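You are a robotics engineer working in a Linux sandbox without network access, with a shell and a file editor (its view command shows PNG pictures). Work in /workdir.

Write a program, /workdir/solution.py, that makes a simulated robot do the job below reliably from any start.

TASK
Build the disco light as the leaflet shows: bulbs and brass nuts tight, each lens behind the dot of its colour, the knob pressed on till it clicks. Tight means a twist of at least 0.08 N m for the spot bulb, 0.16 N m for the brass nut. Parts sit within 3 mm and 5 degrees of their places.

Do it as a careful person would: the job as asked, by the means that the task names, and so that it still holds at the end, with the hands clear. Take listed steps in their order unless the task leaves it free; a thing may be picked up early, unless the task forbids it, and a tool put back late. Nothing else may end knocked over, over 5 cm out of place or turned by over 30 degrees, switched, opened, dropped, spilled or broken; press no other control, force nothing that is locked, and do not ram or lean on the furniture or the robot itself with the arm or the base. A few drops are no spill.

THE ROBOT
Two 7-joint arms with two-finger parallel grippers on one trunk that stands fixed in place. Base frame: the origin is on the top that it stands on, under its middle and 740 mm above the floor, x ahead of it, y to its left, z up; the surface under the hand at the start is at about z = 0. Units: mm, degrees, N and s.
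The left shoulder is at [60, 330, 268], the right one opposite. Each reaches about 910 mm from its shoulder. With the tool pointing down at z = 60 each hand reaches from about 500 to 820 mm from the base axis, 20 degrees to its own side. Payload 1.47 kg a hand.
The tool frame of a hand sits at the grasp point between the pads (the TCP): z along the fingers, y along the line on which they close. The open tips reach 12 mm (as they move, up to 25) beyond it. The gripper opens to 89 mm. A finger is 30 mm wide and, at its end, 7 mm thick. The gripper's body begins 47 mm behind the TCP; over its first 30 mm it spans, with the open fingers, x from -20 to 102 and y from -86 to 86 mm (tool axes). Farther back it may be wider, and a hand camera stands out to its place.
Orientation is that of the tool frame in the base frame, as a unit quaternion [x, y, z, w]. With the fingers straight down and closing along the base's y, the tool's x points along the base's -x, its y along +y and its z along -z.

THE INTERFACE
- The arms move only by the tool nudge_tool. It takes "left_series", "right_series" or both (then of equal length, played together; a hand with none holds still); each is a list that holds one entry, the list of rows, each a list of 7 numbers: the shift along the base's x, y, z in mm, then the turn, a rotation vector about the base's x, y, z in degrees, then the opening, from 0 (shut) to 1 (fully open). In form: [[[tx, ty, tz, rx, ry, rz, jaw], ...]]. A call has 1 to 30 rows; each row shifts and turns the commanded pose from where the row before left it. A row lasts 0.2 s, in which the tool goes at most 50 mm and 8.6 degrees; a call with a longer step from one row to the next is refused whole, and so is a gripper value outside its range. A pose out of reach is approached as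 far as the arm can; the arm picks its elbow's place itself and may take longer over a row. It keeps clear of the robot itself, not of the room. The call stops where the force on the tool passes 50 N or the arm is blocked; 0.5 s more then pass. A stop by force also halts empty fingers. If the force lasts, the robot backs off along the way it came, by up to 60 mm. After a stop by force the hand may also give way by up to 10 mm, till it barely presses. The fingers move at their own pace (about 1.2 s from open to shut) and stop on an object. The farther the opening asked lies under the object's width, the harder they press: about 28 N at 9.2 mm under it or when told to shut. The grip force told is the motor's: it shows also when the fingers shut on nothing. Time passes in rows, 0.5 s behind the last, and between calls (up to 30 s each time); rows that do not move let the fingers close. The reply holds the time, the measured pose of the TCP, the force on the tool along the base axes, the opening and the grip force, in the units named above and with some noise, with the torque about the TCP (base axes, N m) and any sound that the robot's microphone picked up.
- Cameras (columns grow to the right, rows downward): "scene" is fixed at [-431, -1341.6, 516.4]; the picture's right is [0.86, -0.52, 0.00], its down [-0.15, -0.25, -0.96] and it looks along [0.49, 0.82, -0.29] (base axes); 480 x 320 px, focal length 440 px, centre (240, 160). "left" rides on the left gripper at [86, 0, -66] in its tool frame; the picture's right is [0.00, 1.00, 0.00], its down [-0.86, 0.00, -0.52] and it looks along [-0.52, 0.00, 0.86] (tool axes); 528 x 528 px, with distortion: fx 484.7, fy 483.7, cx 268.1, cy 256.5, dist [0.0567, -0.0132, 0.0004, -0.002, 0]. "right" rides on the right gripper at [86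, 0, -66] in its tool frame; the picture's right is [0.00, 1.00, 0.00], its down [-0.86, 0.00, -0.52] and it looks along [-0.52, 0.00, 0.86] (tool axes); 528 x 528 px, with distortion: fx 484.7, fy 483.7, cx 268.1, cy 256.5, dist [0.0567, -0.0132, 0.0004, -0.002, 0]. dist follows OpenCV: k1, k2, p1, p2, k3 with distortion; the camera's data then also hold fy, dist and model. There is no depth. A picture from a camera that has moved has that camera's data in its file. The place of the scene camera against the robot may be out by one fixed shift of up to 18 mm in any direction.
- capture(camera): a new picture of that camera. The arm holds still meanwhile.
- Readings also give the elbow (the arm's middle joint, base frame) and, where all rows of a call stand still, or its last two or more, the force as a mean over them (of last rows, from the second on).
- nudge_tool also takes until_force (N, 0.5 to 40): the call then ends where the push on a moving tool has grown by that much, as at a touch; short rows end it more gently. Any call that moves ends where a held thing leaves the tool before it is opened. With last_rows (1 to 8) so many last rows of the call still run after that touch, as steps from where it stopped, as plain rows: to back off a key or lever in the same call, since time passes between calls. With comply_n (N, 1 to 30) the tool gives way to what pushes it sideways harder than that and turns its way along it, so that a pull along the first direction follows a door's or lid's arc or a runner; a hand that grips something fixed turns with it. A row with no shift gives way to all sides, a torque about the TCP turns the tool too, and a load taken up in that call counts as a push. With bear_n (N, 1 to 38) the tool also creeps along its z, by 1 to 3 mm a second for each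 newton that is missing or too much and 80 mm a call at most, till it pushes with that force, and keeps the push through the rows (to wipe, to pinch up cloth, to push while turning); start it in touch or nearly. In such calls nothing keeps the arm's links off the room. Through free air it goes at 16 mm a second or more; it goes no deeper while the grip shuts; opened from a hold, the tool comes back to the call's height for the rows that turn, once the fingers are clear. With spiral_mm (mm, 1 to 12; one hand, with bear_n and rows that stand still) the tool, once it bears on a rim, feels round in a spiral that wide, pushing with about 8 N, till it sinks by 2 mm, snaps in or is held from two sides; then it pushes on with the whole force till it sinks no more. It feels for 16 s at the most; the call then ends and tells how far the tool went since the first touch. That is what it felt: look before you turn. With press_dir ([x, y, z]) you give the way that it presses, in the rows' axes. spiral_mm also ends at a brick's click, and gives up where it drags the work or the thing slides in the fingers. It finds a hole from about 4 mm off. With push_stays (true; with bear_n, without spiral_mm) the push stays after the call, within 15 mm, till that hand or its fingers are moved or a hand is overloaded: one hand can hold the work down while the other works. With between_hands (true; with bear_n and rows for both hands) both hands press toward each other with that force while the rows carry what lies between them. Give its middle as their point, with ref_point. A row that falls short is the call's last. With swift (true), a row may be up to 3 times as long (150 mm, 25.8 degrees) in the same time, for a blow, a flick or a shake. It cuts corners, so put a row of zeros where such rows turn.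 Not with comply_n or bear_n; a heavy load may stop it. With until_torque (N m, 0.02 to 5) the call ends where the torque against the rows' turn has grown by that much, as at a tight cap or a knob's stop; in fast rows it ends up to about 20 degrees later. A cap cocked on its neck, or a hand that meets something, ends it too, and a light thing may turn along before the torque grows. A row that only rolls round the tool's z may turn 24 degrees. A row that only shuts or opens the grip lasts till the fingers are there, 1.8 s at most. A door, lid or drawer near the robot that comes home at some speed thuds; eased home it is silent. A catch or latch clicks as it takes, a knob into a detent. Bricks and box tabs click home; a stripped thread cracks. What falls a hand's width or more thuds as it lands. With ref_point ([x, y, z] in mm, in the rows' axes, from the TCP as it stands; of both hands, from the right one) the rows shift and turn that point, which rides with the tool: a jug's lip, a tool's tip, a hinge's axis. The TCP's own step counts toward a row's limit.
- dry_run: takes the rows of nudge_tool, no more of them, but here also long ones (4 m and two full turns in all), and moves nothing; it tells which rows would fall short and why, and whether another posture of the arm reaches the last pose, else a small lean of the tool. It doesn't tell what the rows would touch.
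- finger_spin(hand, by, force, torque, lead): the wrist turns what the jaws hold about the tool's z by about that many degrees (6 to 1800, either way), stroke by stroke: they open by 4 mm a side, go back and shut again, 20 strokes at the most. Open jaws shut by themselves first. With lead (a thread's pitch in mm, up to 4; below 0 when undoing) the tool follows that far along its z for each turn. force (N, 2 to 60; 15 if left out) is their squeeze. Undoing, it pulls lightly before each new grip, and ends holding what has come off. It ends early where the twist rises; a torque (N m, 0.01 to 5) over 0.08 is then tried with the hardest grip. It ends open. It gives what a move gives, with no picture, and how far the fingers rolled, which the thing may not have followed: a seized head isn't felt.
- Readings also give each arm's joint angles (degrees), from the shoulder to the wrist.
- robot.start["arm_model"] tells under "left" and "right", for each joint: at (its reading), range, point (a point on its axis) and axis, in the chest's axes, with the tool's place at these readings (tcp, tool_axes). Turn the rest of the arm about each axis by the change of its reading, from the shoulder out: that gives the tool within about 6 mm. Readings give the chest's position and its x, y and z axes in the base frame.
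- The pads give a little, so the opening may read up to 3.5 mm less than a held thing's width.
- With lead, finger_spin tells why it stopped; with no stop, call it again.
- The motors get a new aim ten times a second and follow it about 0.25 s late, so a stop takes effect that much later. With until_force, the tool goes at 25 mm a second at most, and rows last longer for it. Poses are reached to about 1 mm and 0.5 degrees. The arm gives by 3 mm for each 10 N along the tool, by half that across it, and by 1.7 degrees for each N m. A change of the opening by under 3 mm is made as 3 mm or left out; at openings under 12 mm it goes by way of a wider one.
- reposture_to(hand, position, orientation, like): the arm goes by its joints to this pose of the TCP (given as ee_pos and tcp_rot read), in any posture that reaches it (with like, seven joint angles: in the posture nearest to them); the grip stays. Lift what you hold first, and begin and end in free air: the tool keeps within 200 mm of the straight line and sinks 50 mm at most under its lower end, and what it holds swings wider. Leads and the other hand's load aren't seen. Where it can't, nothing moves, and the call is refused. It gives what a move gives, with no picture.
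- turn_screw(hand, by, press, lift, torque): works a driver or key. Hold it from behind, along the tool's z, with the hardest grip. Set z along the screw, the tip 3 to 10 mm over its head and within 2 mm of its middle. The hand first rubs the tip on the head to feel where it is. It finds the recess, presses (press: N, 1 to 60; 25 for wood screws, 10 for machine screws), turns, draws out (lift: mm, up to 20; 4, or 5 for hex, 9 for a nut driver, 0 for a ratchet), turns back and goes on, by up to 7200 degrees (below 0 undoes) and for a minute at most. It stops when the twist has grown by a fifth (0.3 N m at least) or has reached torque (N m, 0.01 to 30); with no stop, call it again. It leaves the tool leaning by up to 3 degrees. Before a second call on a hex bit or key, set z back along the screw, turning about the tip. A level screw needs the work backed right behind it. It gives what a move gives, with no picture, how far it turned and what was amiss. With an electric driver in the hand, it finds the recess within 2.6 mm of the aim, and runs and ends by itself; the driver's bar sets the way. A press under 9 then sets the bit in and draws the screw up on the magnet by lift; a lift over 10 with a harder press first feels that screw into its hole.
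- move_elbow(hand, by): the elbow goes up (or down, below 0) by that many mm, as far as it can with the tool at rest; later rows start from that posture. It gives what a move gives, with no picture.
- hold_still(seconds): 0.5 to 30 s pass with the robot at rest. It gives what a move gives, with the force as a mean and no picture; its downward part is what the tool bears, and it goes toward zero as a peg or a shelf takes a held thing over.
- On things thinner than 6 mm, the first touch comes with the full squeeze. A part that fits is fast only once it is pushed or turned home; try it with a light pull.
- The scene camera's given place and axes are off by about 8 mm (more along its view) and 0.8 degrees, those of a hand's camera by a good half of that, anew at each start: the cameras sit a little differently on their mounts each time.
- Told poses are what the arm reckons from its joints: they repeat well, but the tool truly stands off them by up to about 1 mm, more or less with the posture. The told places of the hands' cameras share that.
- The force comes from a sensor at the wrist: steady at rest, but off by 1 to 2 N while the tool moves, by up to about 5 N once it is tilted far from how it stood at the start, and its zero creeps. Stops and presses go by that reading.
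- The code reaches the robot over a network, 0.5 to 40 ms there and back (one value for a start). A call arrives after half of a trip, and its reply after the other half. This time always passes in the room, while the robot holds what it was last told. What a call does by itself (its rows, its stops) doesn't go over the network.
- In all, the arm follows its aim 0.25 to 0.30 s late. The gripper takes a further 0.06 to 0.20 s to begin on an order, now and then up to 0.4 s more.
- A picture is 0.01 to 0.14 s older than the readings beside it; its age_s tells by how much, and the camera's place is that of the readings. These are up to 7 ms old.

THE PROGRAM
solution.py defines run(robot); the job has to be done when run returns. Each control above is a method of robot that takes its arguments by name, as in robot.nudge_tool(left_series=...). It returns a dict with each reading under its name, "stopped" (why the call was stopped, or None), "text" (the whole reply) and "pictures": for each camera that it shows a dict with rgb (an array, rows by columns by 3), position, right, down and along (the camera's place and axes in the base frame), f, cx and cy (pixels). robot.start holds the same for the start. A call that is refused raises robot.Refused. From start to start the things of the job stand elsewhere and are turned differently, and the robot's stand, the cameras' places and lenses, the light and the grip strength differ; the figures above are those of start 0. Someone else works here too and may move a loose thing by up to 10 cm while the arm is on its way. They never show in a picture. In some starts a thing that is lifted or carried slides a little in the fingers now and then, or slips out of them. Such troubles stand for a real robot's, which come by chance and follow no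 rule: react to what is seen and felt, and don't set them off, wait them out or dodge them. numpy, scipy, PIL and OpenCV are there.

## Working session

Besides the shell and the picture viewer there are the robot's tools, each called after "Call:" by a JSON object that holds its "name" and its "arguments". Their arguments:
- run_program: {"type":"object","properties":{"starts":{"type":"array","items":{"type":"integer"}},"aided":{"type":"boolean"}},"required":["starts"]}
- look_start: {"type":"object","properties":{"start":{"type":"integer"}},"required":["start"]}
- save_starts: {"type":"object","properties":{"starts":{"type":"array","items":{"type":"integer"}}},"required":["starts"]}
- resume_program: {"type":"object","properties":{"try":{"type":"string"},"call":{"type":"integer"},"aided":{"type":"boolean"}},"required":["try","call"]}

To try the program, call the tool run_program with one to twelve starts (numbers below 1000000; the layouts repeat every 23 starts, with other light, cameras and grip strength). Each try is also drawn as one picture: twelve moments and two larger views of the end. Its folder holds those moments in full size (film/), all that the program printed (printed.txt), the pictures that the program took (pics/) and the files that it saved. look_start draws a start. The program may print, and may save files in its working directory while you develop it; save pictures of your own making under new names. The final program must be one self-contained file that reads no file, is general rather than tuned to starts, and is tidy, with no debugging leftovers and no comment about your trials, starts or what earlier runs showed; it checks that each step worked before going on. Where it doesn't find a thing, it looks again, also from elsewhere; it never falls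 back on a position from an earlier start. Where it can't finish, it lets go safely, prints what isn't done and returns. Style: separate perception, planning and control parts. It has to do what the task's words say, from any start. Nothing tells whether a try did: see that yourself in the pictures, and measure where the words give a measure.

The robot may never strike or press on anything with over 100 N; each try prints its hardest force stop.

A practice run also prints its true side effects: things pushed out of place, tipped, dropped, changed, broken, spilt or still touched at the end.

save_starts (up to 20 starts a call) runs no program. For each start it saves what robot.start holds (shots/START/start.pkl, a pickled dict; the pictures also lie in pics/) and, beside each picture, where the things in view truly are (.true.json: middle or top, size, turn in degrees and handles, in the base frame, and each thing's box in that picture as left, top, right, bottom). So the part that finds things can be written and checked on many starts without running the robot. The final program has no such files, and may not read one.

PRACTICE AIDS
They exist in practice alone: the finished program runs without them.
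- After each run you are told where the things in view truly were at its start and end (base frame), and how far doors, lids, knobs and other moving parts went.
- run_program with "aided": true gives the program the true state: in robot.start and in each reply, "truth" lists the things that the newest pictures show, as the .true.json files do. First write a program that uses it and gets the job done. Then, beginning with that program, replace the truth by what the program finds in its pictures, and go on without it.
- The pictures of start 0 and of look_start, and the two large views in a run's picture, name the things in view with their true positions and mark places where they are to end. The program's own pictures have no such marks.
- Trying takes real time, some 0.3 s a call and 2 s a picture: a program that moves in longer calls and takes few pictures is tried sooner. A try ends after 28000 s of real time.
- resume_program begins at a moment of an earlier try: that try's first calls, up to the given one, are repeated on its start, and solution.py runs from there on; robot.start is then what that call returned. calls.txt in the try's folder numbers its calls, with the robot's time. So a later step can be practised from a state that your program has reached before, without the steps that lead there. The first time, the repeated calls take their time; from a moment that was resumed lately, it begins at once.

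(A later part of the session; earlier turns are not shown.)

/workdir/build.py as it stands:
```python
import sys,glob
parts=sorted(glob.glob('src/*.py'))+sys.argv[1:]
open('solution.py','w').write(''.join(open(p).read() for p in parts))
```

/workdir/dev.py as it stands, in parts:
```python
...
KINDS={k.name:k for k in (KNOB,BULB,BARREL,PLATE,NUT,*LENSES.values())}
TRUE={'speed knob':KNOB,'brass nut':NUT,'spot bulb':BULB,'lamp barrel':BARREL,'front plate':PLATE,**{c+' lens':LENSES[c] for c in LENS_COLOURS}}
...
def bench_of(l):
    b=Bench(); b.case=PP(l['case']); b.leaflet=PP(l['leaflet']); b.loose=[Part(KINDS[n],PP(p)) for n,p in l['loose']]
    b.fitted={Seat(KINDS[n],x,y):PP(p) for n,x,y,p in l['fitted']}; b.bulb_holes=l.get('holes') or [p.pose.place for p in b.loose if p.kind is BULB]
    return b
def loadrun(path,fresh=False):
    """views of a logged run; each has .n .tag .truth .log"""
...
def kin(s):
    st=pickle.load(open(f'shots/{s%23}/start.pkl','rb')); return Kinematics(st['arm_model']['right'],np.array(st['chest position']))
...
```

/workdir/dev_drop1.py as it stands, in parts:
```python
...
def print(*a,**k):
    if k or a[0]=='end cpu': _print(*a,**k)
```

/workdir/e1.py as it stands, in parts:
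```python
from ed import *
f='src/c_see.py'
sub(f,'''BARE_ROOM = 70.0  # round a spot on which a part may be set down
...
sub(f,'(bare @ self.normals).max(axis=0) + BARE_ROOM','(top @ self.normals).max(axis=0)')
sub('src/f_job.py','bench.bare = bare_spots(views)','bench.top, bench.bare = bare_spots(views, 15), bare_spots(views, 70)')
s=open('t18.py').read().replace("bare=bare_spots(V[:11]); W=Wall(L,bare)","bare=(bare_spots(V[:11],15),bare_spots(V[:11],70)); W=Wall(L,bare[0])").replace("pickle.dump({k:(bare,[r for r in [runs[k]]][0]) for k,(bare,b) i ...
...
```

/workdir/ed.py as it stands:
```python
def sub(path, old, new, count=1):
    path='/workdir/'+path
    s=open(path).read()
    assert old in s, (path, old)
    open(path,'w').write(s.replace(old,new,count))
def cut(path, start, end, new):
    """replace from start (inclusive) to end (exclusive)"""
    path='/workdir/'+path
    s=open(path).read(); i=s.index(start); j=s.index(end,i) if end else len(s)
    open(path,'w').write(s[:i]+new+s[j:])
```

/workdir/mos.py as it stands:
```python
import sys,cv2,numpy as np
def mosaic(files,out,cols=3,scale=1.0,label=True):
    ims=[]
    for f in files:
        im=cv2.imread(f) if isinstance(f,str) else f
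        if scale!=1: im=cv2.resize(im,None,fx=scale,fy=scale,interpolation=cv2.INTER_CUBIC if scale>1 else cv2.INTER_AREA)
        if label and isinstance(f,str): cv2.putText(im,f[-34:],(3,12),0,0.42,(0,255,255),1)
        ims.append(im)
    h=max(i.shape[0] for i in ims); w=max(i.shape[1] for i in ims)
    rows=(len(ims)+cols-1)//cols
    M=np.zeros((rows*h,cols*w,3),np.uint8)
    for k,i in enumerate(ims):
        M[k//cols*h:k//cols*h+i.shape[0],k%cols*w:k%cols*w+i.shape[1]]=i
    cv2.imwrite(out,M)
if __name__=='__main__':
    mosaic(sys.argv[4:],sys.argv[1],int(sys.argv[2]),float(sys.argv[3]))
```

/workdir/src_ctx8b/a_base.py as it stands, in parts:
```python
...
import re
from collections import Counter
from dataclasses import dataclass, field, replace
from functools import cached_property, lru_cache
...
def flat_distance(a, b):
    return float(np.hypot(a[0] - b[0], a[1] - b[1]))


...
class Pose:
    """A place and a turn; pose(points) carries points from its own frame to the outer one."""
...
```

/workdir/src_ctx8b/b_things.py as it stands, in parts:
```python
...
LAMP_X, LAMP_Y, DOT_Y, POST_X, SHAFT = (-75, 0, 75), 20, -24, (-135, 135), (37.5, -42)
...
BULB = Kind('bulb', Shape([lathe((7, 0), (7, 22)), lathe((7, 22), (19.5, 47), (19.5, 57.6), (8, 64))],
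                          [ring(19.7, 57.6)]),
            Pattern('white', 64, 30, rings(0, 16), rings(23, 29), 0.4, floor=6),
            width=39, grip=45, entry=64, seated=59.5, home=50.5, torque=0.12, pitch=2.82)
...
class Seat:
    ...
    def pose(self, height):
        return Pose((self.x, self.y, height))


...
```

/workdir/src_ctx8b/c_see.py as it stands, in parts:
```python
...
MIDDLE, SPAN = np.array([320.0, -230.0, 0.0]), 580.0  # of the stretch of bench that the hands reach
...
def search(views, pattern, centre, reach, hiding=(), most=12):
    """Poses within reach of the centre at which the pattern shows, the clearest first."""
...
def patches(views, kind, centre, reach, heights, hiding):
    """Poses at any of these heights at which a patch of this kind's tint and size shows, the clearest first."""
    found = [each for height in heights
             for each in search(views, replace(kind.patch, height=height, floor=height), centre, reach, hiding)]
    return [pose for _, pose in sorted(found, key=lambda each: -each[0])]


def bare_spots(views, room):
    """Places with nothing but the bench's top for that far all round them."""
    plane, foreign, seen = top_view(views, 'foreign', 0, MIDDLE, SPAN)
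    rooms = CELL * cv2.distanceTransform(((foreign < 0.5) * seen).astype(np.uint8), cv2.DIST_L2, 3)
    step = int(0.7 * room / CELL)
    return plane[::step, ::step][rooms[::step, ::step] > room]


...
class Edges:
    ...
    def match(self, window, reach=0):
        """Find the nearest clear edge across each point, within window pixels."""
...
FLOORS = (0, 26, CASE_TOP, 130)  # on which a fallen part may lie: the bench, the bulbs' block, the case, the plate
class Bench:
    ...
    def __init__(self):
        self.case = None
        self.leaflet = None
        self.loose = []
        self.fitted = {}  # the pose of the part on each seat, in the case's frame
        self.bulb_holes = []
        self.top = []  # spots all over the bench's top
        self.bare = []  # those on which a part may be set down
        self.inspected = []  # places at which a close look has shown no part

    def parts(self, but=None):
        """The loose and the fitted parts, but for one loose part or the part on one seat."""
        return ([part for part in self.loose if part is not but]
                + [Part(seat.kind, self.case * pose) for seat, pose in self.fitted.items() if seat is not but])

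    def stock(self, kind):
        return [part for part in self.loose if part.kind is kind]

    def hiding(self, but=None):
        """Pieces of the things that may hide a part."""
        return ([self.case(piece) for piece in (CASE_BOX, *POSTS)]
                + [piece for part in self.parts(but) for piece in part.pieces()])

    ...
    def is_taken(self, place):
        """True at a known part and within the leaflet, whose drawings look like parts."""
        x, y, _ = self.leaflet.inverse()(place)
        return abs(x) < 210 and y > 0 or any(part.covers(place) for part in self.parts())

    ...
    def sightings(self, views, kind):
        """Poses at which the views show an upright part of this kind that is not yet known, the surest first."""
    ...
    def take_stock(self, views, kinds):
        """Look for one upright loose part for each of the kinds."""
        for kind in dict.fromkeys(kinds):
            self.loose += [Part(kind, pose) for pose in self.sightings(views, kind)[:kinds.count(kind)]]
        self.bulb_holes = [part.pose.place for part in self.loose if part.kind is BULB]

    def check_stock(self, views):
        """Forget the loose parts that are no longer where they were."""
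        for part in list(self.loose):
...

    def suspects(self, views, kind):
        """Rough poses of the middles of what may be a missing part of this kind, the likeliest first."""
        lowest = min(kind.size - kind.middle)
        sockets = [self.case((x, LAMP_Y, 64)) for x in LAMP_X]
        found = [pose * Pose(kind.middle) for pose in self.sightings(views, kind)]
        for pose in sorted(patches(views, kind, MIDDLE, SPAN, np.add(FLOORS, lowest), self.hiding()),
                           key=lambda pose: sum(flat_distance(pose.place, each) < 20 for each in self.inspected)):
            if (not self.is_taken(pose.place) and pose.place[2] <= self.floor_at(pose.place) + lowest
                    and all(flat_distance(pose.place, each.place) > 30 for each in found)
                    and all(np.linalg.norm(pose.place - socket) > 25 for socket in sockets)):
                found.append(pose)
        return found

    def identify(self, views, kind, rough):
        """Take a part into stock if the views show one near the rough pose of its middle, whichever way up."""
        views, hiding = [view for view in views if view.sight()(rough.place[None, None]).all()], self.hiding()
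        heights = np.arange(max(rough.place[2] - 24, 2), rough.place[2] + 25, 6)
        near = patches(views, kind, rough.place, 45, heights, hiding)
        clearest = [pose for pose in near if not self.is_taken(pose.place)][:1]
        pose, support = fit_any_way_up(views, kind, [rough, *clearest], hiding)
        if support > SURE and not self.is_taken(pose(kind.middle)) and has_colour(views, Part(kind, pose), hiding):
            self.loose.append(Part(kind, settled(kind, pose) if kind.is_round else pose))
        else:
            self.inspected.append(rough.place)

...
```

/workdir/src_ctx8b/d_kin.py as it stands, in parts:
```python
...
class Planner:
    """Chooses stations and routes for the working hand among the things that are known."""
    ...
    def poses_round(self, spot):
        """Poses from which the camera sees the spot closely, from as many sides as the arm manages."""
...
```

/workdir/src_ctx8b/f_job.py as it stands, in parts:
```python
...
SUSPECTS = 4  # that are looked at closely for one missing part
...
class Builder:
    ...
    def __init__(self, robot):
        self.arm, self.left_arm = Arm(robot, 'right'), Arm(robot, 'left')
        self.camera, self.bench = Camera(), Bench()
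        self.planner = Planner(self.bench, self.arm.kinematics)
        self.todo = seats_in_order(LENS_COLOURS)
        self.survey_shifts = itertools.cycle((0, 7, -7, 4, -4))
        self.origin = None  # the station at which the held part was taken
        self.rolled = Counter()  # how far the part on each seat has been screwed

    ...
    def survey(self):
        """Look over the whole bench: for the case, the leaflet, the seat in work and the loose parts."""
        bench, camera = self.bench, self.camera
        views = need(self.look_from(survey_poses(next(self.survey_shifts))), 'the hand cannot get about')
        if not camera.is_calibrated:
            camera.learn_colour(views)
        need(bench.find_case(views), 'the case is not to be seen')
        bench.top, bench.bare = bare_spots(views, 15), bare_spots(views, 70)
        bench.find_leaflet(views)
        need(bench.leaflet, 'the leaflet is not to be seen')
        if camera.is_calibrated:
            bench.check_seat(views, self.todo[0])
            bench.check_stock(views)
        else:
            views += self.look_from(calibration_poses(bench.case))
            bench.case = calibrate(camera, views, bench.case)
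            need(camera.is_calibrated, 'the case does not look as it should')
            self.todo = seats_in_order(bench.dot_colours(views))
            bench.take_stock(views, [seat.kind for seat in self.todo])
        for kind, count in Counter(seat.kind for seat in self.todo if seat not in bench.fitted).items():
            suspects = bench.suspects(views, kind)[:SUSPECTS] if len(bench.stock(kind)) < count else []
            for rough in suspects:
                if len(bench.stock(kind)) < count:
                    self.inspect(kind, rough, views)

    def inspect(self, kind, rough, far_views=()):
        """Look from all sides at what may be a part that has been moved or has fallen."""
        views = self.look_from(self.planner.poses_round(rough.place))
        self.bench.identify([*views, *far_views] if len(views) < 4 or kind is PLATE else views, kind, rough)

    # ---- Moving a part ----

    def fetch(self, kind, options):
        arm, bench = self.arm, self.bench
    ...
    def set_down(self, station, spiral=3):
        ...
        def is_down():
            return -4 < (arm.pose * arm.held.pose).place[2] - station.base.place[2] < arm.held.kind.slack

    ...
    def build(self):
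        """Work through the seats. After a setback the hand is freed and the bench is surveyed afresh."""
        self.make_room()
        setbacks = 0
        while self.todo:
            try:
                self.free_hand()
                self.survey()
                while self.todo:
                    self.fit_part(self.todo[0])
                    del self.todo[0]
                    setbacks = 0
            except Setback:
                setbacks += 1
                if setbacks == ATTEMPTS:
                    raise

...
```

```bash
cd /workdir; cat dev.py dev_log.py t24.py; grep -h -c "inspect " runs/03[3-7]*/spy.txt | tr '\n' ' '
```

```text
import glob,pickle,time,sys,json,os
for _f in sorted(glob.glob('/workdir/src/*.py')): exec(compile(open(_f).read(),_f,'exec'))
from mos import mosaic
np.set_printoptions(precision=2,suppress=True,linewidth=190)
KINDS={k.name:k for k in (KNOB,BULB,BARREL,PLATE,NUT,*LENSES.values())}
TRUE={'speed knob':KNOB,'brass nut':NUT,'spot bulb':BULB,'lamp barrel':BARREL,'front plate':PLATE,**{c+' lens':LENSES[c] for c in LENS_COLOURS}}
def PP(p): return None if p is None else Pose(*p)
def bench_of(l):
    b=Bench(); b.case=PP(l['case']); b.leaflet=PP(l['leaflet']); b.loose=[Part(KINDS[n],PP(p)) for n,p in l['loose']]
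    b.fitted={Seat(KINDS[n],x,y):PP(p) for n,x,y,p in l['fitted']}; b.bulb_holes=l.get('holes') or [p.pose.place for p in b.loose if p.kind is BULB]
    return b
def loadrun(path,fresh=False):
    """views of a logged run; each has .n .tag .truth .log"""
    path=path if os.path.exists(path) else 'runs/'+path
    log=pickle.load(open(path+'/log.pkl','rb')); cam=Camera(); V=[]
    files=[f for f in sorted(glob.glob(path+'/pics/*_right.png'),key=lambda f:int(os.path.basename(f).split('_')[0])) if not os.path.basename(f).startswith('000')]
    files=files[len(files)-len(log):]
    for l,f in zip(log,files):
        pic=json.load(open(f[:-3]+'json')); pic['rgb']=cv2.imread(f)[...,::-1]
        v=View(pic,l['p'],l['w'],cam); v.n=l['n']; v.tag=l['tag']; v.truth=l.get('truth') or []; v.log=l; v.file=f; V.append(v)
        v.held=l['held'] and Part(KINDS[l['held'][0]],PP(l['held'][1]))
    if not fresh: cam.mount=PP(log[-1]['mount']); cam.bench_colour=log[-1]['colour']
    if cam.bench_colour is None: cam.learn_colour(V[:11])
    return V,cam
def kin(s):
    st=pickle.load(open(f'shots/{s%23}/start.pkl','rb')); return Kinematics(st['arm_model']['right'],np.array(st['chest position']))
def overlay(v,shape,pose,hiding=(),scale=3,pad=14,size=None,gamma=0.7,text=''):
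    e=Edges(v,shape,pose,hiding)
    if len(e.points)<3: return np.zeros((50,50,3),'u1')
    e.match(2.0)
    lo=np.maximum(e.spots.min(0)-pad,0).astype(int); hi=np.minimum(e.spots.max(0)+pad,528).astype(int)
    if size: scale=size/max(hi-lo)
    im=(255*(v.rgb[lo[1]:hi[1],lo[0]:hi[0],::-1]/255)**gamma).astype('u1'); im=cv2.resize(im,None,fx=scale,fy=scale,interpolation=cv2.INTER_CUBIC)
    ok=(np.abs(e.misses(pose))<1.2)&(e.weight>0)
    for s,o in zip(e.spots,ok): cv2.circle(im,tuple(np.round((s-lo+0.5)*scale-0.5).astype(int).tolist()),1,(255,0,255) if o else (0,255,255),-1)
    cv2.putText(im,text or str(getattr(v,'n','')),(2,12),0,0.45,(255,255,255),1)
    return im
def show(views,out='v/a.png',cols=3,scale=0.8,gamma=0.8):
    ims=[]
    for v in views:
        im=cv2.resize((255*(v.rgb[...,::-1]/255)**gamma).astype('u1'),None,fx=scale,fy=scale,interpolation=cv2.INTER_AREA)
        cv2.putText(im,f"{v.n} {v.tag[-30:]}",(2,12),0,0.42,(0,255,255),1); ims.append(im)
    mosaic(ims,out,cols,1)
def strays(runs):
    """(run, kind, truth, close views, survey views, bench)"""
    import itertools as it
    for r in runs:
        V,cam=loadrun(r); cam.is_calibrated=True
        for key,g in it.groupby(enumerate(V),key=lambda iv:str(iv[1].log.get('stray'))):
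            g=list(g)
            if key!='None':
                i=g[0][0]
                while V[i-1].log.get('stray'): i-=1
                t=g[0][1].log['stray']; yield r,TRUE[t['name']],t,[v for _,v in g],V[i-11:i],bench_of(g[0][1].log)
def crop(v,c,half,size=170):
    p=v.project(np.array(c,float)); h=half*v.focal[0]/np.linalg.norm(v.eye.place-c)
    M=np.array([[size/2/h,0,size/2-p[0]*size/2/h],[0,size/2/h,size/2-p[1]*size/2/h]])
    return cv2.warpAffine((255*(v.rgb[...,::-1]/255)**0.8).astype('u1'),M,(size,size),flags=cv2.INTER_CUBIC)
R31=sorted(os.path.basename(r) for r in glob.glob('/workdir/runs/031_*'))


# ---- dev logging ----
import pickle, time, traceback, sys
np.set_printoptions(precision=2,suppress=True,linewidth=200)
LOG=[]; CALLS=[]; BUILDER=[None]
TRUE_NAME={'knob':'speed knob','bulb':'spot bulb','barrel':'lamp barrel','nut':'brass nut'}
def _stack():
    return '>'.join(f.name for f in traceback.extract_stack() if f.filename==__file__ and f.name not in('_fit_part','fit_part','_init','need','run','_run','build','_stack','_watch','call','_rows','_look','_act','_ask','_glide','_go','<lambda>','<genexpr>','<listcomp>','picture'))
class Spy:
    def __init__(s,r): s.r=r; s.start=r.start; s.Refused=r.Refused; s.n=0; s.truth=None
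    def __getattr__(s,name):
        def call(**kw):
            try: rep=getattr(s.r,name)(**kw)
            except s.r.Refused as e:
                s.n+=1; CALLS.append(f'{s.n} {name} {_stack()} REFUSED {e} {kw}'); raise
            s.n+=1
            if name=='capture':
                s.truth=rep.get('truth'); CALLS.append(f'{s.n} capture {_stack()}')
            elif name=='dry_run':
                CALLS.append(f'{s.n} dry {_stack()} {rep["text"][:200]}')
                if 'fall short' in rep['text']: print('!',CALLS[-1])
            else:
                h='left' if kw.get('hand')=='left' or 'left_series' in kw else 'right'
                ex={k:v for k,v in rep.items() if k in('heard','fingers rolled','strokes')}
                CALLS.append(f"{s.n} t={rep['t']} {name[:5]} {_stack()} p={rep[h+'_ee_pos']} F={rep[h+'_ft_force']} w={rep[h+'_gripper_width']} g={rep[h+'_grasp_force']} q={np.round(rep[h+'_joint angles']).astype(int).tolist()} {ex or ''} {rep['stopped'] or ''}")
                if (rep['stopped'] and 'changed by as much' not in rep['stopped'] and 'rose to the torque' not in rep['stopped'] and 'it sank and bears' not in rep['stopped']) or (rep.get('heard') and rep.get('heard') not in('snap','thud')):
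                    if 'left the tool' not in (rep['stopped'] or ''): print('!',s.n,_stack()[-30:],(rep['stopped'] or '').replace('(right hand)','')[:90],rep.get('heard') or '')
            return rep
        return call
_look0=Builder.look
def _look(self):
    v=_look0(self); b=self.bench; BUILDER[0]=self
    P=lambda p: None if p is None else (p.place,p.axes)
    v.n=self.arm.robot.n
    LOG.append(dict(n=v.n,tag=_stack(),p=self.arm.pose.place,R=self.arm.pose.axes,w=self.arm.width,truth=self.arm.robot.truth,mount=P(self.camera.mount),colour=self.camera.bench_colour,
        holes=b.bulb_holes,case=P(b.case),leaflet=P(b.leaflet),held=self.arm.held and (self.arm.held.kind.name,P(self.arm.held.pose)),seat=self.todo and (self.todo[0].kind.name,self.todo[0].x,self.todo[0].y),loose=[(p.kind.name,P(p.pose)) for p in b.loose],fitted=[(s.kind.name,s.x,s.y,P(p)) for s,p in b.fitted.items()]))
    _watch(self,v)
    return v
_SEEN=set()
def _watch(self,v):
    T=self.arm.robot.truth or []; b=self.bench
    def near(part,pose):
        c=pose((0,0,part.kind.size[2]/2)); ts=[t for t in T if t['name']==TRUE_NAME.get(part.kind.name,part.kind.name)]
        return c,min(ts,key=lambda t:np.linalg.norm(np.array(t['centre'])-c),default=None)
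    if self.arm.held:
        pose=self.arm.pose*self.arm.held.pose; c,t=near(self.arm.held,pose)
        if t:
            d=self.arm.pose.axes.T@(np.array(t['centre'])-c)
            CALLS.append(f'     held off {d} tilt {t["tilt"]} vs {pose.tilt:.0f}')
            if np.abs(d).max()>2.2 or 2.5<abs(t['tilt']-pose.tilt)<177: print(f'   HELD {v.n} off {np.round(d,1)} tilt {t["tilt"]} vs {pose.tilt:.0f}')
    if b.case and self.camera.is_calibrated:
        for t in T:
            if t['name']=='disco light case':
                d=np.array(t['centre'])[:2]-b.case.place[:2]
                if np.abs(d).max()>2.5: print(f'   CASE off {d} call {v.n}')
    for t in T:
        key=(t['name'],*[round(x/8) for x in t['centre']])
        if not _SEEN or not b.loose: continue
        if t['name'] in [TRUE_NAME.get(p.kind.name,p.kind.name) for p in b.loose] and key not in _SEEN:
            _SEEN.add(key)
            known=b.parts()+([Part(self.arm.held.kind,self.arm.pose*self.arm.held.pose)] if self.arm.held else [])
            dist=min(np.linalg.norm(p.pose((0,0,p.kind.size[2]/2))-t['centre']) for p in known if TRUE_NAME.get(p.kind.name,p.kind.name)==t['name'])
            if dist>6 and t['centre'][2]<55: print(f'   ASTRAY {t["name"]} {t["centre"]} tilt {t["tilt"]} by {dist:.0f} call {v.n}')
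    _SEEN.add(0)
Builder.look=_look
_fit0=Builder.fit_part
def _fit_part(self,seat):
    CALLS.append(f'-- {seat.kind.name} x={seat.x} call {self.arm.robot.n} t={self.arm.reply["t"]} cpu={time.process_time():.0f}')
    return _fit0(self,seat)
Builder.fit_part=_fit_part
_go0=Builder.go_over
def _go(self,options):
    g=_go0(self,options); lean=np.degrees(np.arctan2(g.grip.axes[0,2],-g.grip.axes[2,2]))
    CALLS.append(f'     station {g.base.place} lean {lean:.0f} spin {g.spin} cost {g.cost:.0f}')
    if g.cost>110: print('   hard',self.todo[0].kind.name,round(g.cost))
    return g
Builder.go_over=_go
_hold0=present_hold
def present_hold(view,held):
    p=_hold0(view,held); d=None if p is None else row_between(Pose((0,0,0)),held.pose.inverse()*p)
    CALLS.append(f'     hold {d}')
    if d is None or np.abs(d).max()>1.5: print(f'   hold {held.kind.name} {view.n} {d if d is None else np.round(d[[0,2,4]],1)}')
    return p
_init0=Setback.__init__
def _init(self,*a):
    _init0(self,*a); CALLS.append(f'   SETBACK {a} {_stack()} call {BUILDER[0] and BUILDER[0].arm.robot.n}'); print('SB',a[0][:45],BUILDER[0] and BUILDER[0].arm.robot.n)
Setback.__init__=_init
_run=run
def run(robot):
    try: _run(Spy(robot))
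    finally:
        print('end cpu',round(time.process_time()),'pictures',len(LOG))
        pickle.dump(LOG,open('log.pkl','wb')); open('spy.txt','w').write('\n'.join(CALLS)+'\n')
_ident0=Bench.identify
def _identify(self,views,kind,rough):
    n=len(self.loose); _ident0(self,views,kind,rough); msg=f'   inspect {kind.name} {np.round(rough.place)} {len(views)} views: '
    if len(self.loose)>n:
        p=self.loose[-1]; c=p.pose(UP*kind.size[2]/2); ts=[t for l in LOG[-len(views):] for t in l['truth'] or [] if t['name']==TRUE_NAME.get(kind.name,kind.name)]
        t=min(ts,key=lambda t:np.linalg.norm(t['centre']-c),default=None)
        msg+=f'z {c[2]:.0f} tilt {p.pose.tilt:.0f}'+(f' ({t["tilt"]}) off {np.linalg.norm(t["centre"]-c):.1f}' if t else '')
    else: msg+='nothing'
    CALLS.append(msg); print(msg)
Bench.identify=_identify
exec(open('dev.py').read())
def why(P,station,solids):
    low=station.low
    if low.axes[2,2]>-0.4: return 'flat'
    if abs(low.axes[2,1])>0.35: return 'askew'
    for n,p in (('low',low),('above',station.above),('hover',station.hover)):
        if P.kinematics.posture(p) is None: return 'reach-'+n
    room=clearances(solids,tool_points(station.opening),[low,station.above,station.hover])
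    if room.min()<1:
        i=room.argmin(); return f'hit{i}@{np.round(solids[i].pose.place).astype(int).tolist() if hasattr(solids[i],"pose") else "wall"}:{room[i]:.0f}'
    return 'ok'
def state(r,name,last=-1):
    s=int(r.split('start')[1])
    V,cam=loadrun(r); V=[v for v in V if v.log['seat'] and v.log['seat'][0]==name]; b=bench_of(V[last].log)
    S=[v for v in V if v.tag.endswith('survey>look_from')][-11:]
    b.top,b.bare=bare_spots(S,15),bare_spots(S,70)
    return b,Planner(b,kin(s)),V
if __name__=='__main__':
  for r in ('034_start122','034_start119'):
    b,P,V=state(r,'front plate'); part=b.stock(PLATE)[0]; print(r,part.pose.place,part.pose.yaw,part.pose.tilt,'in case',b.case.inverse()(part.pose.place))
    seat=Seat(PLATE,0,LAMP_Y); solids=obstacles(b,part)
    for lean,offset,lift in PLATE.grips:
        grip=grip_frame(PLATE,lean,offset).raised(lift)
        print(lean,offset,lift,len(P.for_placing(seat,grip)),[why(P,Station(part.pose,grip,open_for(PLATE),grip_rise(PLATE),True,part,spin=s),solids) for s in (0,180)])
0 0 1 0 1 3 2 2 0 0 3 0 31 8 5 4 2 25 7 7 0 0 0 0 5 15 11 9 12 23 9 12 
```

```bash
cd /workdir; for d in runs/033* runs/037*; do echo "== $d"; grep -E "^   inspect |Setback|setback" $d/spy.txt | cut -c1-150 | head -40; done
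```

```text
== runs/033_start102
== runs/033_start103
== runs/033_start104
   inspect blue lens [ 272. -417.   14.] 6 views: z 15 tilt 0
== runs/033_start105
== runs/033_start107
   inspect knob [  44. -460.    9.] 4 views: z 10 tilt 93
== runs/033_start109
   inspect barrel [ 450. -496.   38.] 4 views: z 38 tilt 0
   inspect barrel [ 518. -482.   26.] 13 views: z 25 tilt 90
   inspect front plate [333.  99.  16.] 17 views: z 16 tilt 0
== runs/033_start110
   inspect barrel [ 404. -530.   38.] 6 views: z 38 tilt 0
   inspect red lens [ 335. -656.   14.] 6 views: z 15 tilt 0
== runs/033_start111
   inspect barrel [ 462. -428.   38.] 6 views: z 38 tilt 0
   inspect green lens [ 195. -459.   14.] 6 views: z 15 tilt 0
== runs/033_start112
== runs/033_start113
== runs/033_start114
   inspect barrel [ 280. -573.   38.] 6 views: z 38 tilt 0
   inspect barrel [ 316. -435.   38.] 6 views: z 38 tilt 0
   inspect front plate [319. 169.  16.] 17 views: z 17 tilt 0
== runs/033_start99
== runs/037_start123
   inspect barrel [ 361. -522.   38.] 6 views: z 38 tilt 0 (0) off 0.3
   inspect blue lens [ 260. -560.   14.] 6 views: z 15 tilt 0 (0) off 0.8
   inspect front plate [336.  94.  16.] 17 views: z 16 tilt 0 (0) off 0.9
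   inspect nut [  92. -556.    8.] 6 views: z 12 tilt 90 (90) off 0.4
   inspect nut [  78. -713.   10.] 6 views: z 8 tilt 0 (0) off 0.4
== runs/037_start124
   inspect barrel [326. -16.  26.] 6 views: nothing
   inspect barrel [402. 212.  26.] 6 views: nothing
   inspect barrel [156.  66.  26.] 6 views: nothing
   inspect barrel [130. -44.  26.] 6 views: nothing
   inspect barrel [ 451. -541.   38.] 6 views: z 38 tilt 0 (0) off 0.2
   inspect barrel [-96. 138.  26.] 11 views: z 92 tilt 68 (90) off 702.0
   inspect barrel [ 368. -464.   38.] 6 views: z 38 tilt 0 (0) off 0.4
   inspect barrel [ 490. -268.   26.] 6 views: z 26 tilt 90 (90) off 0.3
   inspect barrel [ 413. -366.   38.] 6 views: z 38 tilt 0 (0) off 0.3
   inspect barrel [ 412. -474.   24.] 6 views: z 26 tilt 90 (90) off 0.2
   inspect barrel [ 408. -482.   39.] 6 views: z 38 tilt 0
   inspect barrel [ 435. -549.   38.] 6 views: z 38 tilt 0 (180) off 0.6
   inspect red lens [ 198. -673.   14.] 6 views: z 14 tilt 0 (0) off 0.6
   inspect nut [ 160. -474.    8.] 6 views: z 12 tilt 90 (90) off 0.1
   inspect nut [ 218. -666.   10.] 6 views: z 8 tilt 0 (0) off 0.5
== runs/037_start125
   inspect knob [ 272. -314.   60.] 6 views: z 59 tilt 0 (0) off 1.0
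   inspect bulb [262. -94.  20.] 6 views: z 15 tilt 74 (74) off 0.5
   inspect bulb [262. -88.  20.] 6 views: z 14 tilt 75 (74) off 0.8
   inspect barrel [322. 230.  26.] 6 views: nothing
   inspect barrel [280. -12.  26.] 6 views: nothing
   inspect barrel [146. -16.  26.] 6 views: nothing
   inspect barrel [ 160. -134.   26.] 6 views: nothing
   inspect green lens [ 262. -465.   14.] 6 views: z 14 tilt 0 (0) off 0.5
   inspect barrel [ 78. 286.  26.] 11 views: z -16 tilt 66 (0) off 651.2
   inspect barrel [ 312. -456.   26.] 6 views: z 25 tilt 90 (90) off 0.8
   inspect green lens [ 444. -378.   14.] 6 views: z 19 tilt 143 (146) off 1.1
== runs/037_start126
   inspect knob [ 345. -404.   10.] 6 views: z 10 tilt 94 (92) off 0.8
   inspect knob [ 368. -574.   15.] 6 views: z 9 tilt 0 (0) off 0.8
   inspect bulb [ 124. -140.   20.] 6 views: z 15 tilt 73 (74) off 0.6
   inspect barrel [ 531. -278.   38.] 6 views: z 38 tilt 0 (0) off 0.5
   inspect barrel [ 390. -112.   26.] 6 views: z 26 tilt 90 (90) off 0.3
   inspect barrel [ 359. -575.   45.] 6 views: nothing
   inspect barrel [ 349. -584.   38.] 6 views: z 38 tilt 0
   inspect green lens [ 459. -433.   14.] 6 views: z 14 tilt 0 (0) off 0.5
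   inspect green lens [ 481. -397.   14.] 6 views: z 15 tilt 0 (0) off 0.6
== runs/037_start127
   inspect knob [ 368. -244.   60.] 6 views: z 59 tilt 0 (0) off 1.0
   inspect red lens [ 574. -515.   14.] 6 views: z 15 tilt 0 (0) off 1.2
   inspect bulb [112. 158.  20.] 4 views: nothing
   inspect bulb [240. -94.  70.] 6 views: z 65 tilt 74 (74) off 0.4
   inspect front plate [131. 122.  16.] 17 views: z 16 tilt 0 (0) off 0.8
   inspect barrel [ 560. -520.   26.] 6 views: nothing
   inspect barrel [ 740. -502.   26.] 6 views: z 26 tilt 89 (90) off 0.8
   inspect red lens [ 560. -520.   14.] 6 views: z 15 tilt 0 (0) off 1.3
   inspect barrel [ 618. -248.   26.] 6 views: z 26 tilt 90 (90) off 0.8
   inspect barrel [ 465. -378.   38.] 6 views: z 38 tilt 0
   inspect barrel [ 463. -378.   40.] 6 views: z 38 tilt 0 (180) off 0.6
   inspect green lens [ 294. -398.   14.] 6 views: z 15 tilt 0 (0) off 1.2
== runs/037_start128
   inspect bulb [ 222. -136.   70.] 6 views: nothing
   inspect bulb [ 56. 282.  20.] 11 views: z -42 tilt 0 (74) off 359.6
   inspect bulb [ 276. -194.   70.] 6 views: nothing
   inspect bulb [ 196. -128.   46.] 6 views: nothing
   inspect bulb [706. -86.  20.] 14 views: nothing
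   inspect bulb [744. -74.  20.] 12 views: nothing
   inspect bulb [ 58. 282.  20.] 11 views: z 16 tilt 89 (74) off 354.3
   inspect bulb [ 264. -176.   70.] 6 views: nothing
   inspect bulb [726. -54.  20.] 12 views: nothing
   inspect bulb [ 198. -120.   70.] 6 views: nothing
   inspect bulb [ 78. 284.  20.] 11 views: z -21 tilt 87 (74) off 372.4
   inspect bulb [780.  -4.  20.] 11 views: nothing
   inspect bulb [ 58. 282.  20.] 11 views: z 40 tilt 156 (74) off 354.5
   inspect barrel [ 658. -356.   26.] 6 views: z 25 tilt 90 (90) off 0.8
   inspect barrel [ 513. -331.   38.] 6 views: z 38 tilt 0 (0) off 0.4
   inspect blue lens [ 418. -431.   14.] 6 views: z 15 tilt 0 (0) off 0.6
   inspect nut [ 414. -502.    8.] 6 views: z 7 tilt 179 (180) off 0.7
   inspect nut [ 383. -378.    8.] 6 views: z 8 tilt 0 (0) off 0.8
   inspect nut [ 364. -459.    8.] 6 views: z 7 tilt 180 (180) off 0.8
   inspect nut [ 365. -570.   13.] 6 views: z 12 tilt 90 (90) off 1.0
   inspect nut [ 415. -474.   11.] 6 views: z 11 tilt 89 (90) off 0.7
   inspect nut [ 532. -462.    8.] 6 views: z 12 tilt 89 (90) off 0.5
   inspect nut [ 410. -483.   11.] 6 views: z 8 tilt 0 (0) off 0.9
== runs/037_start129
   inspect bulb [168. -64.  20.] 6 views: z 15 tilt 74 (74) off 0.7
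   inspect barrel [ 610. -588.   26.] 6 views: z 26 tilt 90 (90) off 1.2
   inspect blue lens [ 391. -448.   14.] 6 views: z 15 tilt 0 (0) off 1.0
   inspect barrel [ 454. -528.   26.] 6 views: z 26 tilt 90 (90) off 1.6
   inspect barrel [ 366. -621.   39.] 6 views: z 38 tilt 0 (180) off 0.9
   inspect barrel [ 320. -574.   39.] 6 views: z 38 tilt 0
   inspect blue lens [ 428. -468.   14.] 6 views: z 15 tilt 0 (0) off 1.6
   inspect red lens [ 247. -725.   14.] 6 views: z 15 tilt 0 (0) off 1.2
   inspect nut [ 209. -611.    8.] 6 views: z 8 tilt 0 (0) off 1.2
== runs/037_start130
   inspect barrel [ 242. -430.   26.] 6 views: nothing
   inspect barrel [ 350. -518.   26.] 6 views: z 25 tilt 90 (90) off 1.0
   inspect blue lens [ 273. -542.   14.] 6 views: z 15 tilt 0 (0) off 0.8
   inspect green lens [ 236. -435.   14.] 6 views: z 14 tilt 0 (0) off 0.9
   inspect barrel [ 223. -673.   44.] 6 views: nothing
   inspect barrel [ 232. -688.   38.] 6 views: z 38 tilt 0 (0) off 0.9
   inspect barrel [ 258. -678.   26.] 6 views: z 26 tilt 90 (90) off 0.4
   inspect barrel [ 124. -718.   38.] 6 views: z 38 tilt 0 (180) off 0.7
   inspect blue lens [ 292. -535.   14.] 6 views: z 15 tilt 0 (0) off 0.8
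   inspect nut [  16. -559.    8.] 6 views: z 7 tilt 180 (180) off 0.8
   inspect nut [  28. -716.   14.] 6 views: z 12 tilt 90 (90) off 0.6
   inspect nut [  28. -723.   20.] 6 views: z 8 tilt 0 (0) off 0.8
```

```bash
cd /workdir; cut -c1-170 runs/037_start128/printed.txt | head -60; echo; cut -c1-170 runs/037_start125/printed.txt | head -50
```

```text
   hold knob 61 [-3.2  1.4  2.8]
   HELD 64 off [-1.9  0.4  1.9] tilt 3 vs 0
DROP bulb 93
SB the bulb slipped out of the fingers 94
   ASTRAY spot bulb [-55.0, -50.0, 15.0] tilt 74 by 203 call 101
   inspect bulb [ 222. -136.   70.] 6 views: nothing
   inspect bulb [ 56. 282.  20.] 11 views: z -42 tilt 0 (74) off 359.6
   hold bulb 157 [-1.6  0.4  0.4]
SB the hand cannot get there 227
   inspect bulb [ 276. -194.   70.] 6 views: nothing
   inspect bulb [ 196. -128.   46.] 6 views: nothing
   inspect bulb [706. -86.  20.] 14 views: nothing
   inspect bulb [744. -74.  20.] 12 views: nothing
SB the bulb is not to be seen 295
   inspect bulb [ 58. 282.  20.] 11 views: z 16 tilt 89 (74) off 354.3
SB the hand cannot get there 324
   inspect bulb [ 264. -176.   70.] 6 views: nothing
   inspect bulb [726. -54.  20.] 12 views: nothing
   inspect bulb [ 198. -120.   70.] 6 views: nothing
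SB the bulb is not to be seen 378
   inspect bulb [ 78. 284.  20.] 11 views: z -21 tilt 87 (74) off 372.4
SB the hand cannot get there 407
   inspect bulb [780.  -4.  20.] 11 views: nothing
   inspect bulb [ 58. 282.  20.] 11 views: z 40 tilt 156 (74) off 354.5
SB the hand cannot get there 437
GIVEUP bulb
DROP barrel 526
SB the barrel slipped out of the fingers 527
   inspect barrel [ 658. -356.   26.] 6 views: z 25 tilt 90 (90) off 0.8
   inspect barrel [ 513. -331.   38.] 6 views: z 38 tilt 0 (0) off 0.4
DROP blue lens 638
SB the blue lens slipped out of the fingers 639
   inspect blue lens [ 418. -431.   14.] 6 views: z 15 tilt 0 (0) off 0.6
DROP nut 791
SB the nut slipped out of the fingers 792
   ASTRAY brass nut [414.0, -501.0, 8.0] tilt 180 by 76 call 797
   inspect nut [ 414. -502.    8.] 6 views: z 7 tilt 179 (180) off 0.7
SB the nut slipped out of the fingers 847
   ASTRAY brass nut [383.0, -379.0, 8.0] tilt 0 by 126 call 851
   inspect nut [ 383. -378.    8.] 6 views: z 8 tilt 0 (0) off 0.8
SB the nut does not show in its place 950
SB the fingers missed the nut 1006
   ASTRAY brass nut [363.0, -458.0, 8.0] tilt 180 by 67 call 1011
   inspect nut [ 364. -459.    8.] 6 views: z 7 tilt 180 (180) off 0.8
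   inspect nut [ 365. -570.   13.] 6 views: z 12 tilt 90 (90) off 1.0
! 1090 >make_ready>fetch>descend>feel stopped in row 5 : the arm was blocked (arm near the robot's body); the commanded pose is  
SB the hand was stopped on its way 1090
   hard nut 132
   inspect nut [ 415. -474.   11.] 6 views: z 11 tilt 89 (90) off 0.7
   hard nut 126
SB the nut slipped out of the fingers 1169
   inspect nut [ 532. -462.    8.] 6 views: z 12 tilt 89 (90) off 0.5
   inspect nut [ 410. -483.   11.] 6 views: z 8 tilt 0 (0) off 0.9
! 1297 _build>screw_down>screw it turns too hard, or the strokes slip, at about 0.20 N m 
end cpu 1058 pictures 384

DROP knob 61
SB the knob slipped out of the fingers 62
   inspect knob [ 272. -314.   60.] 6 views: z 59 tilt 0 (0) off 1.0
   hold knob 122 [-2.6  1.9 -0.4]
DROP bulb 194
SB the bulb slipped out of the fingers 195
   ASTRAY spot bulb [264.0, -80.0, 15.0] tilt 74 by 124 call 208
   inspect bulb [262. -94.  20.] 6 views: z 15 tilt 74 (74) off 0.5
   hard bulb 204
SB the fingers missed the bulb 293
   ASTRAY spot bulb [264.0, -73.0, 15.0] tilt 74 by 6 call 306
   inspect bulb [262. -88.  20.] 6 views: z 14 tilt 75 (74) off 0.8
SB the hand cannot get there 339
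SB the hand cannot get there 369
SB the hand cannot get there 398
SB the hand cannot get there 425
SB the hand cannot get there 451
GIVEUP bulb
DROP barrel 518
SB the barrel slipped out of the fingers 519
   ASTRAY lamp barrel [313.0, -451.0, 26.0] tilt 90 by 137 call 523
   ASTRAY green lens [262.0, -465.0, 14.0] tilt 0 by 13 call 523
   inspect barrel [322. 230.  26.] 6 views: nothing
   inspect barrel [280. -12.  26.] 6 views: nothing
   inspect barrel [146. -16.  26.] 6 views: nothing
   inspect barrel [ 160. -134.   26.] 6 views: nothing
   inspect green lens [ 262. -465.   14.] 6 views: z 14 tilt 0 (0) off 0.5
SB the barrel is not to be seen 641
   inspect barrel [ 78. 286.  26.] 11 views: z -16 tilt 66 (0) off 651.2
SB the hand cannot get there 669
   inspect barrel [ 312. -456.   26.] 6 views: z 25 tilt 90 (90) off 0.8
SB the hand cannot get there 710
SB the hand cannot get there 740
SB the hand cannot get there 769
SB the hand cannot get there 798
GIVEUP barrel
DROP green lens 865
SB the green lens slipped out of the fingers 866
   inspect green lens [ 444. -378.   14.] 6 views: z 19 tilt 143 (146) off 1.1
SB the hand cannot get there 907
SB the hand cannot get there 936
SB the hand cannot get there 966
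SB the hand cannot get there 994
SB the hand cannot get there 1022
GIVEUP green lens
end cpu 994 pictures 377
```

```bash
cd /workdir; cat > e3.py <<'EOF'
from ed import *
sub('src/f_job.py', """            return -4 < (arm.pose * arm.held.pose).place[2] - station.base.place[2] < arm.held.kind.slack""",
 """            return (arm.pose * arm.held.pose).place[2] < station.base.place[2] + arm.held.kind.slack""")
sub('src/a_base.py', "from collections import Counter\n", "from collections import Counter, defaultdict\n")
sub('src/c_see.py', """        self.inspected = []  # places at which a close look has shown no part
""", """        self.clutter = defaultdict(list)  # for each kind, places at which something else has looked like one
""")
sub('src/c_see.py', """        self.bulb_holes = [part.pose.place for part in self.loose if part.kind is BULB]
""", """        self.bulb_holes = [part.pose.place for part in self.loose if part.kind is BULB]
        for kind in dict.fromkeys(kinds):
            self.clutter[kind] += [pose.place for pose in self.suspects(views, kind)]
""")
sub('src/c_see.py', """key=lambda pose: sum(flat_distance(pose.place, each) < 20 for each in self.inspected)):""",
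 """key=lambda pose: sum(flat_distance(pose.place, each) < 20 for each in self.clutter[kind])):""")
sub('src/c_see.py', "            self.inspected.append(rough.place)", "            self.clutter[kind].append(rough.place)")
sub('src/f_job.py', """            suspects = bench.suspects(views, kind)[:SUSPECTS] if len(bench.stock(kind)) < count else []
            for rough in suspects:
                if len(bench.stock(kind)) < count:
                    self.inspect(kind, rough, views)
""", """            if len(bench.stock(kind)) < count:
                self.hunt(kind, count, views)

    def hunt(self, kind, count, views):
        \"\"\"Look closely at the likeliest suspects within reach, till that many parts of the kind are in stock.\"\"\"
        suspects = (each for each in self.bench.suspects(views, kind) if len(self.planner.poses_round(each.place)) > 1)
        for rough in itertools.islice(suspects, SUSPECTS):
            self.inspect(kind, rough, views)
            if len(self.bench.stock(kind)) == count:
                break
""")
EOF
python3 e3.py; awk 'length>120' src/*.py; python3 unused.py
cat > t34.py <<'EOF'
exec(open('dev.py').read())
# rank of the true stray among suspects, with and without first-survey clutter
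for r in sys.argv[1:]:
    V,cam=loadrun(r); cam.is_calibrated=True; s=int(r.split('start')[1])
    first=V[:18]; b0=bench_of(V[18].log); t0=time.time()
    clutter={k:[p.place for p in b0.suspects(first,k)] for k in KINDS.values()}
    print(r,'clutter',[len(c) for c in clutter.values()],round(time.time()-t0,1),'s')
    for l in open(f'runs/{r}/spy.txt'):
        m=re.match(r"   SETBACK \('the (.*?) slipped.* call (\d+)",l)
        if not m: continue
        kind,n=KINDS[m[1]],int(m[2])
        g=[v for v in V if v.n>n and v.tag.endswith('survey>look_from')][:11]
        nxt=[v for v in V if v.n>g[-1].n][0]; b=bench_of(nxt.log)
        known=[p.middle for p in b.parts()]
        ts={tuple(t['centre']) for v in g for t in v.truth if TRUE.get(t['name']) is kind and min(np.linalg.norm(np.array(known)-t['centre'],axis=1))>15}
        if not ts: print('  ',kind.name,n,'no stray'); continue
        t=np.array(sorted(ts)[0]); P=Planner(b,kin(s)); b.top=bare_spots(g,15); out=[]
        for use in (0,1):
            b.clutter=defaultdict(list,clutter if use else {})
            S=b.suspects(g,kind)
            if use: S=[x for x in S[:10] if len(P.poses_round(x.place))>1]
            out.append(next((i for i,x in enumerate(S) if flat_distance(x.place,t)<30),None))
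        print('  ',kind.name,n,t,out,flush=True)
EOF
OMP_NUM_THREADS=1 timeout 560 python3 t34.py 037_start124 037_start125 037_start127 037_start130 > /tmp/a.txt & OMP_NUM_THREADS=1 timeout 560 python3 t34.py 037_start123 037_start126 037_start128 037_start129 > /tmp/b.txt; wait; cat /tmp/a.txt /tmp/b.txt
```

```text
['_', 'is_ready', 'sys']
undefined ['__file__']
037_start124 clutter [4, 1, 6, 1, 4, 0, 0, 0] 58.6 s
   barrel 228 [ 492. -270.   26.] [4, 2]
   barrel 323 [ 451. -541.   38.] [0, 0]
   barrel 401 [ 368. -464.   38.] [0, 0]
   barrel 470 [ 413. -366.   38.] [0, 0]
   red lens 745 [ 199. -673.   14.] [0, 0]
   nut 914 [ 160. -474.   12.] [0, 0]
037_start125 clutter [5, 3, 10, 0, 6, 0, 0, 0] 53.7 s
   knob 62 [ 272. -314.   60.] [0, 0]
   bulb 195 [264. -80.  15.] [0, 0]
   barrel 519 [ 313. -451.   26.] [5, 2]
   green lens 866 [ 445. -376.   20.] [0, 0]
037_start123 clutter [4, 1, 6, 2, 5, 0, 0, 0] 61.3 s
   barrel 255 [ 361. -522.   38.] [0, 0]
   blue lens 364 [ 260. -560.   14.] [0, 0]
   front plate 497 [336.  95.  16.] [0, 0]
   nut 597 no stray
   nut 691 [  93. -557.   12.] [0, 0]
037_start126 clutter [2, 2, 7, 1, 2, 0, 0, 0] 53.5 s
   knob 61 [ 344. -405.   11.] [0, 0]
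   bulb 275 [ 136. -146.   15.] [0, 0]
   barrel 402 [ 531. -278.   38.] [0, 0]
   barrel 461 [ 387. -112.   26.] [0, 0]
   green lens 719 [ 481. -397.   14.] [0, 0]
037_start128 clutter [5, 4, 9, 0, 2, 0, 0, 0] 55.7 s
   bulb 94 [-55. -51.  15.] [None, None]
   barrel 527 [ 655. -358.   26.] [0, 0]
   blue lens 639 [ 418. -431.   14.] [0, 0]
   nut 792 [ 414. -501.    8.] [0, 0]
   nut 847 [ 383. -379.    8.] [0, 0]
   nut 1169 [ 533. -462.   12.] [0, 0]
037_start129 clutter [4, 2, 7, 2, 5, 0, 0, 0] 56.3 s
   bulb 142 [173. -49.  15.] [0, 0]
```

```bash
cd /workdir; cp src_ctx8b/a_base.py src_ctx8b/c_see.py src/; cat > e4.py <<'EOF'
from ed import *
cut('src/c_see.py', "    def suspects(self, views, kind):", "            if (not self.is_taken(pose.place) and pose.place[2]", '''    def suspects(self, views, kind, near):
        """Rough poses of the middles of what may be a part of this kind lost near there, the likeliest first."""
        lowest = min(kind.size - kind.middle)
        sockets = [self.case((x, LAMP_Y, 64)) for x in LAMP_X]

        def doubt(pose):
            looks = sum(flat_distance(pose.place, each) < 20 for each in self.inspected)
            return looks + (flat_distance(pose.place, near) > 300)

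        found = [pose * Pose(kind.middle) for pose in self.sightings(views, kind)]
        for pose in sorted(patches(views, kind, MIDDLE, SPAN, np.add(FLOORS, lowest), self.hiding()), key=doubt):
''')
cut('src/f_job.py', "        suspects = (each for each in self.bench.suspects", "            self.inspect(kind, rough, views)\n            if len", '''        suspects = self.bench.suspects(views, kind, self.trouble_spot)
        reachable = (rough for rough in suspects if len(self.planner.poses_round(rough.place)) > 1)
        for rough in itertools.islice(reachable, SUSPECTS):
''')
sub('src/f_job.py', """        self.rolled = Counter()""", """        self.trouble_spot = MIDDLE  # where the hand was when the step in work first went wrong
        self.rolled = Counter()""")
sub('src/f_job.py', """                setbacks += 1
""", """                if not setbacks:
                    self.trouble_spot = self.arm.pose.place
                setbacks += 1
""")
EOF
python3 e4.py; awk 'length>120' src/*.py; diff -r src src_ctx8b
cat > t34.py <<'EOF'
exec(open('dev.py').read())
# rank of the true stray among suspects
for r in sys.argv[1:]:
    V,cam=loadrun(r); cam.is_calibrated=True; s=int(r.split('start')[1]); print(r)
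    for l in open(f'runs/{r}/spy.txt'):
        m=re.search(r' p=\[(.*?)\]',l)
        if m: p=np.array(eval(m[1]))
        m=re.match(r"   SETBACK \('the (.*?) slipped.* call (\d+)",l)
        if not m: continue
        kind,n=KINDS[m[1]],int(m[2])
        g=[v for v in V if v.n>n and v.tag.endswith('survey>look_from')][:11]
        nxt=[v for v in V if v.n>g[-1].n][0]; b=bench_of(nxt.log)
        known=[q.middle for q in b.parts()]
        ts={tuple(t['centre']) for v in g for t in v.truth if TRUE.get(t['name']) is kind and min(np.linalg.norm(np.array(known)-t['centre'],axis=1))>15}
        if not ts: print('  ',kind.name,n,'no stray'); continue
        t=np.array(sorted(ts)[0]); P=Planner(b,kin(s)); b.top=bare_spots(g,15)
        S=[x for x in b.suspects(g,kind,p)[:8] if len(P.poses_round(x.place))>1]
        print('  ',kind.name,n,t,round(flat_distance(t,p)),next((i for i,x in enumerate(S) if flat_distance(x.place,t)<30),None),flush=True)
EOF
OMP_NUM_THREADS=1 timeout 560 python3 t34.py 037_start124 037_start125 037_start127 037_start130 > /tmp/a.txt & OMP_NUM_THREADS=1 timeout 560 python3 t34.py 037_start123 037_start126 037_start128 037_start129 > /tmp/b.txt; wait; cat /tmp/a.txt /tmp/b.txt
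```

```text
diff -r src/c_see.py src_ctx8b/c_see.py
494,495c494,495
<     def suspects(self, views, kind, near):
<         """Rough poses of the middles of what may be a part of this kind lost near there, the likeliest first."""
---
>     def suspects(self, views, kind):
>         """Rough poses of the middles of what may be a missing part of this kind, the likeliest first."""
498,502d497
< 
<         def doubt(pose):
<             looks = sum(flat_distance(pose.place, each) < 20 for each in self.inspected)
<             return looks + (flat_distance(pose.place, near) > 300)
< 
504c499,500
<         for pose in sorted(patches(views, kind, MIDDLE, SPAN, np.add(FLOORS, lowest), self.hiding()), key=doubt):
---
>         for pose in sorted(patches(views, kind, MIDDLE, SPAN, np.add(FLOORS, lowest), self.hiding()),
>                            key=lambda pose: sum(flat_distance(pose.place, each) < 20 for each in self.inspected)):
diff -r src/f_job.py src_ctx8b/f_job.py
22d21
<         self.trouble_spot = MIDDLE  # where the hand was when the step in work first went wrong
96,106c95,98
<             if len(bench.stock(kind)) < count:
<                 self.hunt(kind, count, views)
< 
<     def hunt(self, kind, count, views):
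<         """Look closely at the likeliest suspects within reach, till that many parts of the kind are in stock."""
<         suspects = self.bench.suspects(views, kind, self.trouble_spot)
<         reachable = (rough for rough in suspects if len(self.planner.poses_round(rough.place)) > 1)
<         for rough in itertools.islice(reachable, SUSPECTS):
<             self.inspect(kind, rough, views)
<             if len(self.bench.stock(kind)) == count:
<                 break
---
>             suspects = bench.suspects(views, kind)[:SUSPECTS] if len(bench.stock(kind)) < count else []
>             for rough in suspects:
>                 if len(bench.stock(kind)) < count:
>                     self.inspect(kind, rough, views)
169c161
<             return (arm.pose * arm.held.pose).place[2] < station.base.place[2] + arm.held.kind.slack
---
>             return -4 < (arm.pose * arm.held.pose).place[2] - station.base.place[2] < arm.held.kind.slack
259,260d250
<                 if not setbacks:
<                     self.trouble_spot = self.arm.pose.place
037_start124
   barrel 228 [ 492. -270.   26.] 169 0
   barrel 323 [ 451. -541.   38.] 16 0
   barrel 401 [ 368. -464.   38.] 12 0
   barrel 470 [ 413. -366.   38.] 96 0
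   red lens 745 [ 199. -673.   14.] 19 0
   nut 914 [ 160. -474.   12.] 42 0
037_start125
   knob 62 [ 272. -314.   60.] 40 0
   bulb 195 [264. -80.  15.] 46 0
   barrel 519 [ 313. -451.   26.] 14 0
   green lens 866 [ 445. -376.   20.] 91 0
037_start127
   knob 61 [ 368. -244.   60.] 53 0
   bulb 255 [241. -79.  65.] 43 1
037_start123
   barrel 255 [ 361. -522.   38.] 30 0
   blue lens 364 [ 260. -560.   14.] 25 0
   front plate 497 [336.  95.  16.] 22 0
   nut 597 no stray
   nut 691 [  93. -557.   12.] 149 0
037_start126
   knob 61 [ 344. -405.   11.] 161 0
   bulb 275 [ 136. -146.   15.] 29 0
   barrel 402 [ 531. -278.   38.] 6 0
   barrel 461 [ 387. -112.   26.] 92 0
   green lens 719 [ 481. -397.   14.] 84 0
037_start128
   bulb 94 [-55. -51.  15.] 135 None
   barrel 527 [ 655. -358.   26.] 70 0
   blue lens 639 [ 418. -431.   14.] 9 0
   nut 792 [ 414. -501.    8.] 45 0
   nut 847 [ 383. -379.    8.] 42 0
   nut 1169 [ 533. -462.   12.] 81 0
037_start129
   bulb 142 [173. -49.  15.] 22 0
   barrel 284 [ 608. -591.   26.] 225 0
   barrel 378 [ 453. -525.   26.] 218 0
   blue lens 550 [ 428. -467.   14.] 8 0
   nut 752 [ 209. -610.    8.] 39 0
```

```bash
cd /workdir; rm -rf src_ctx9a; cp -r src src_ctx9a; python3 build.py; python3 -c "import solution" && wc -l solution.py; grep -n "pickle\|truth\|open(" solution.py
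```

```text
1751 solution.py
1098:    def is_open(first, last):
1110:        if is_open(firsts[i], lasts[j]):
1113:        first, last = (next((end for end in ends if is_open(end, via)), None) for ends in (firsts, lasts))
```

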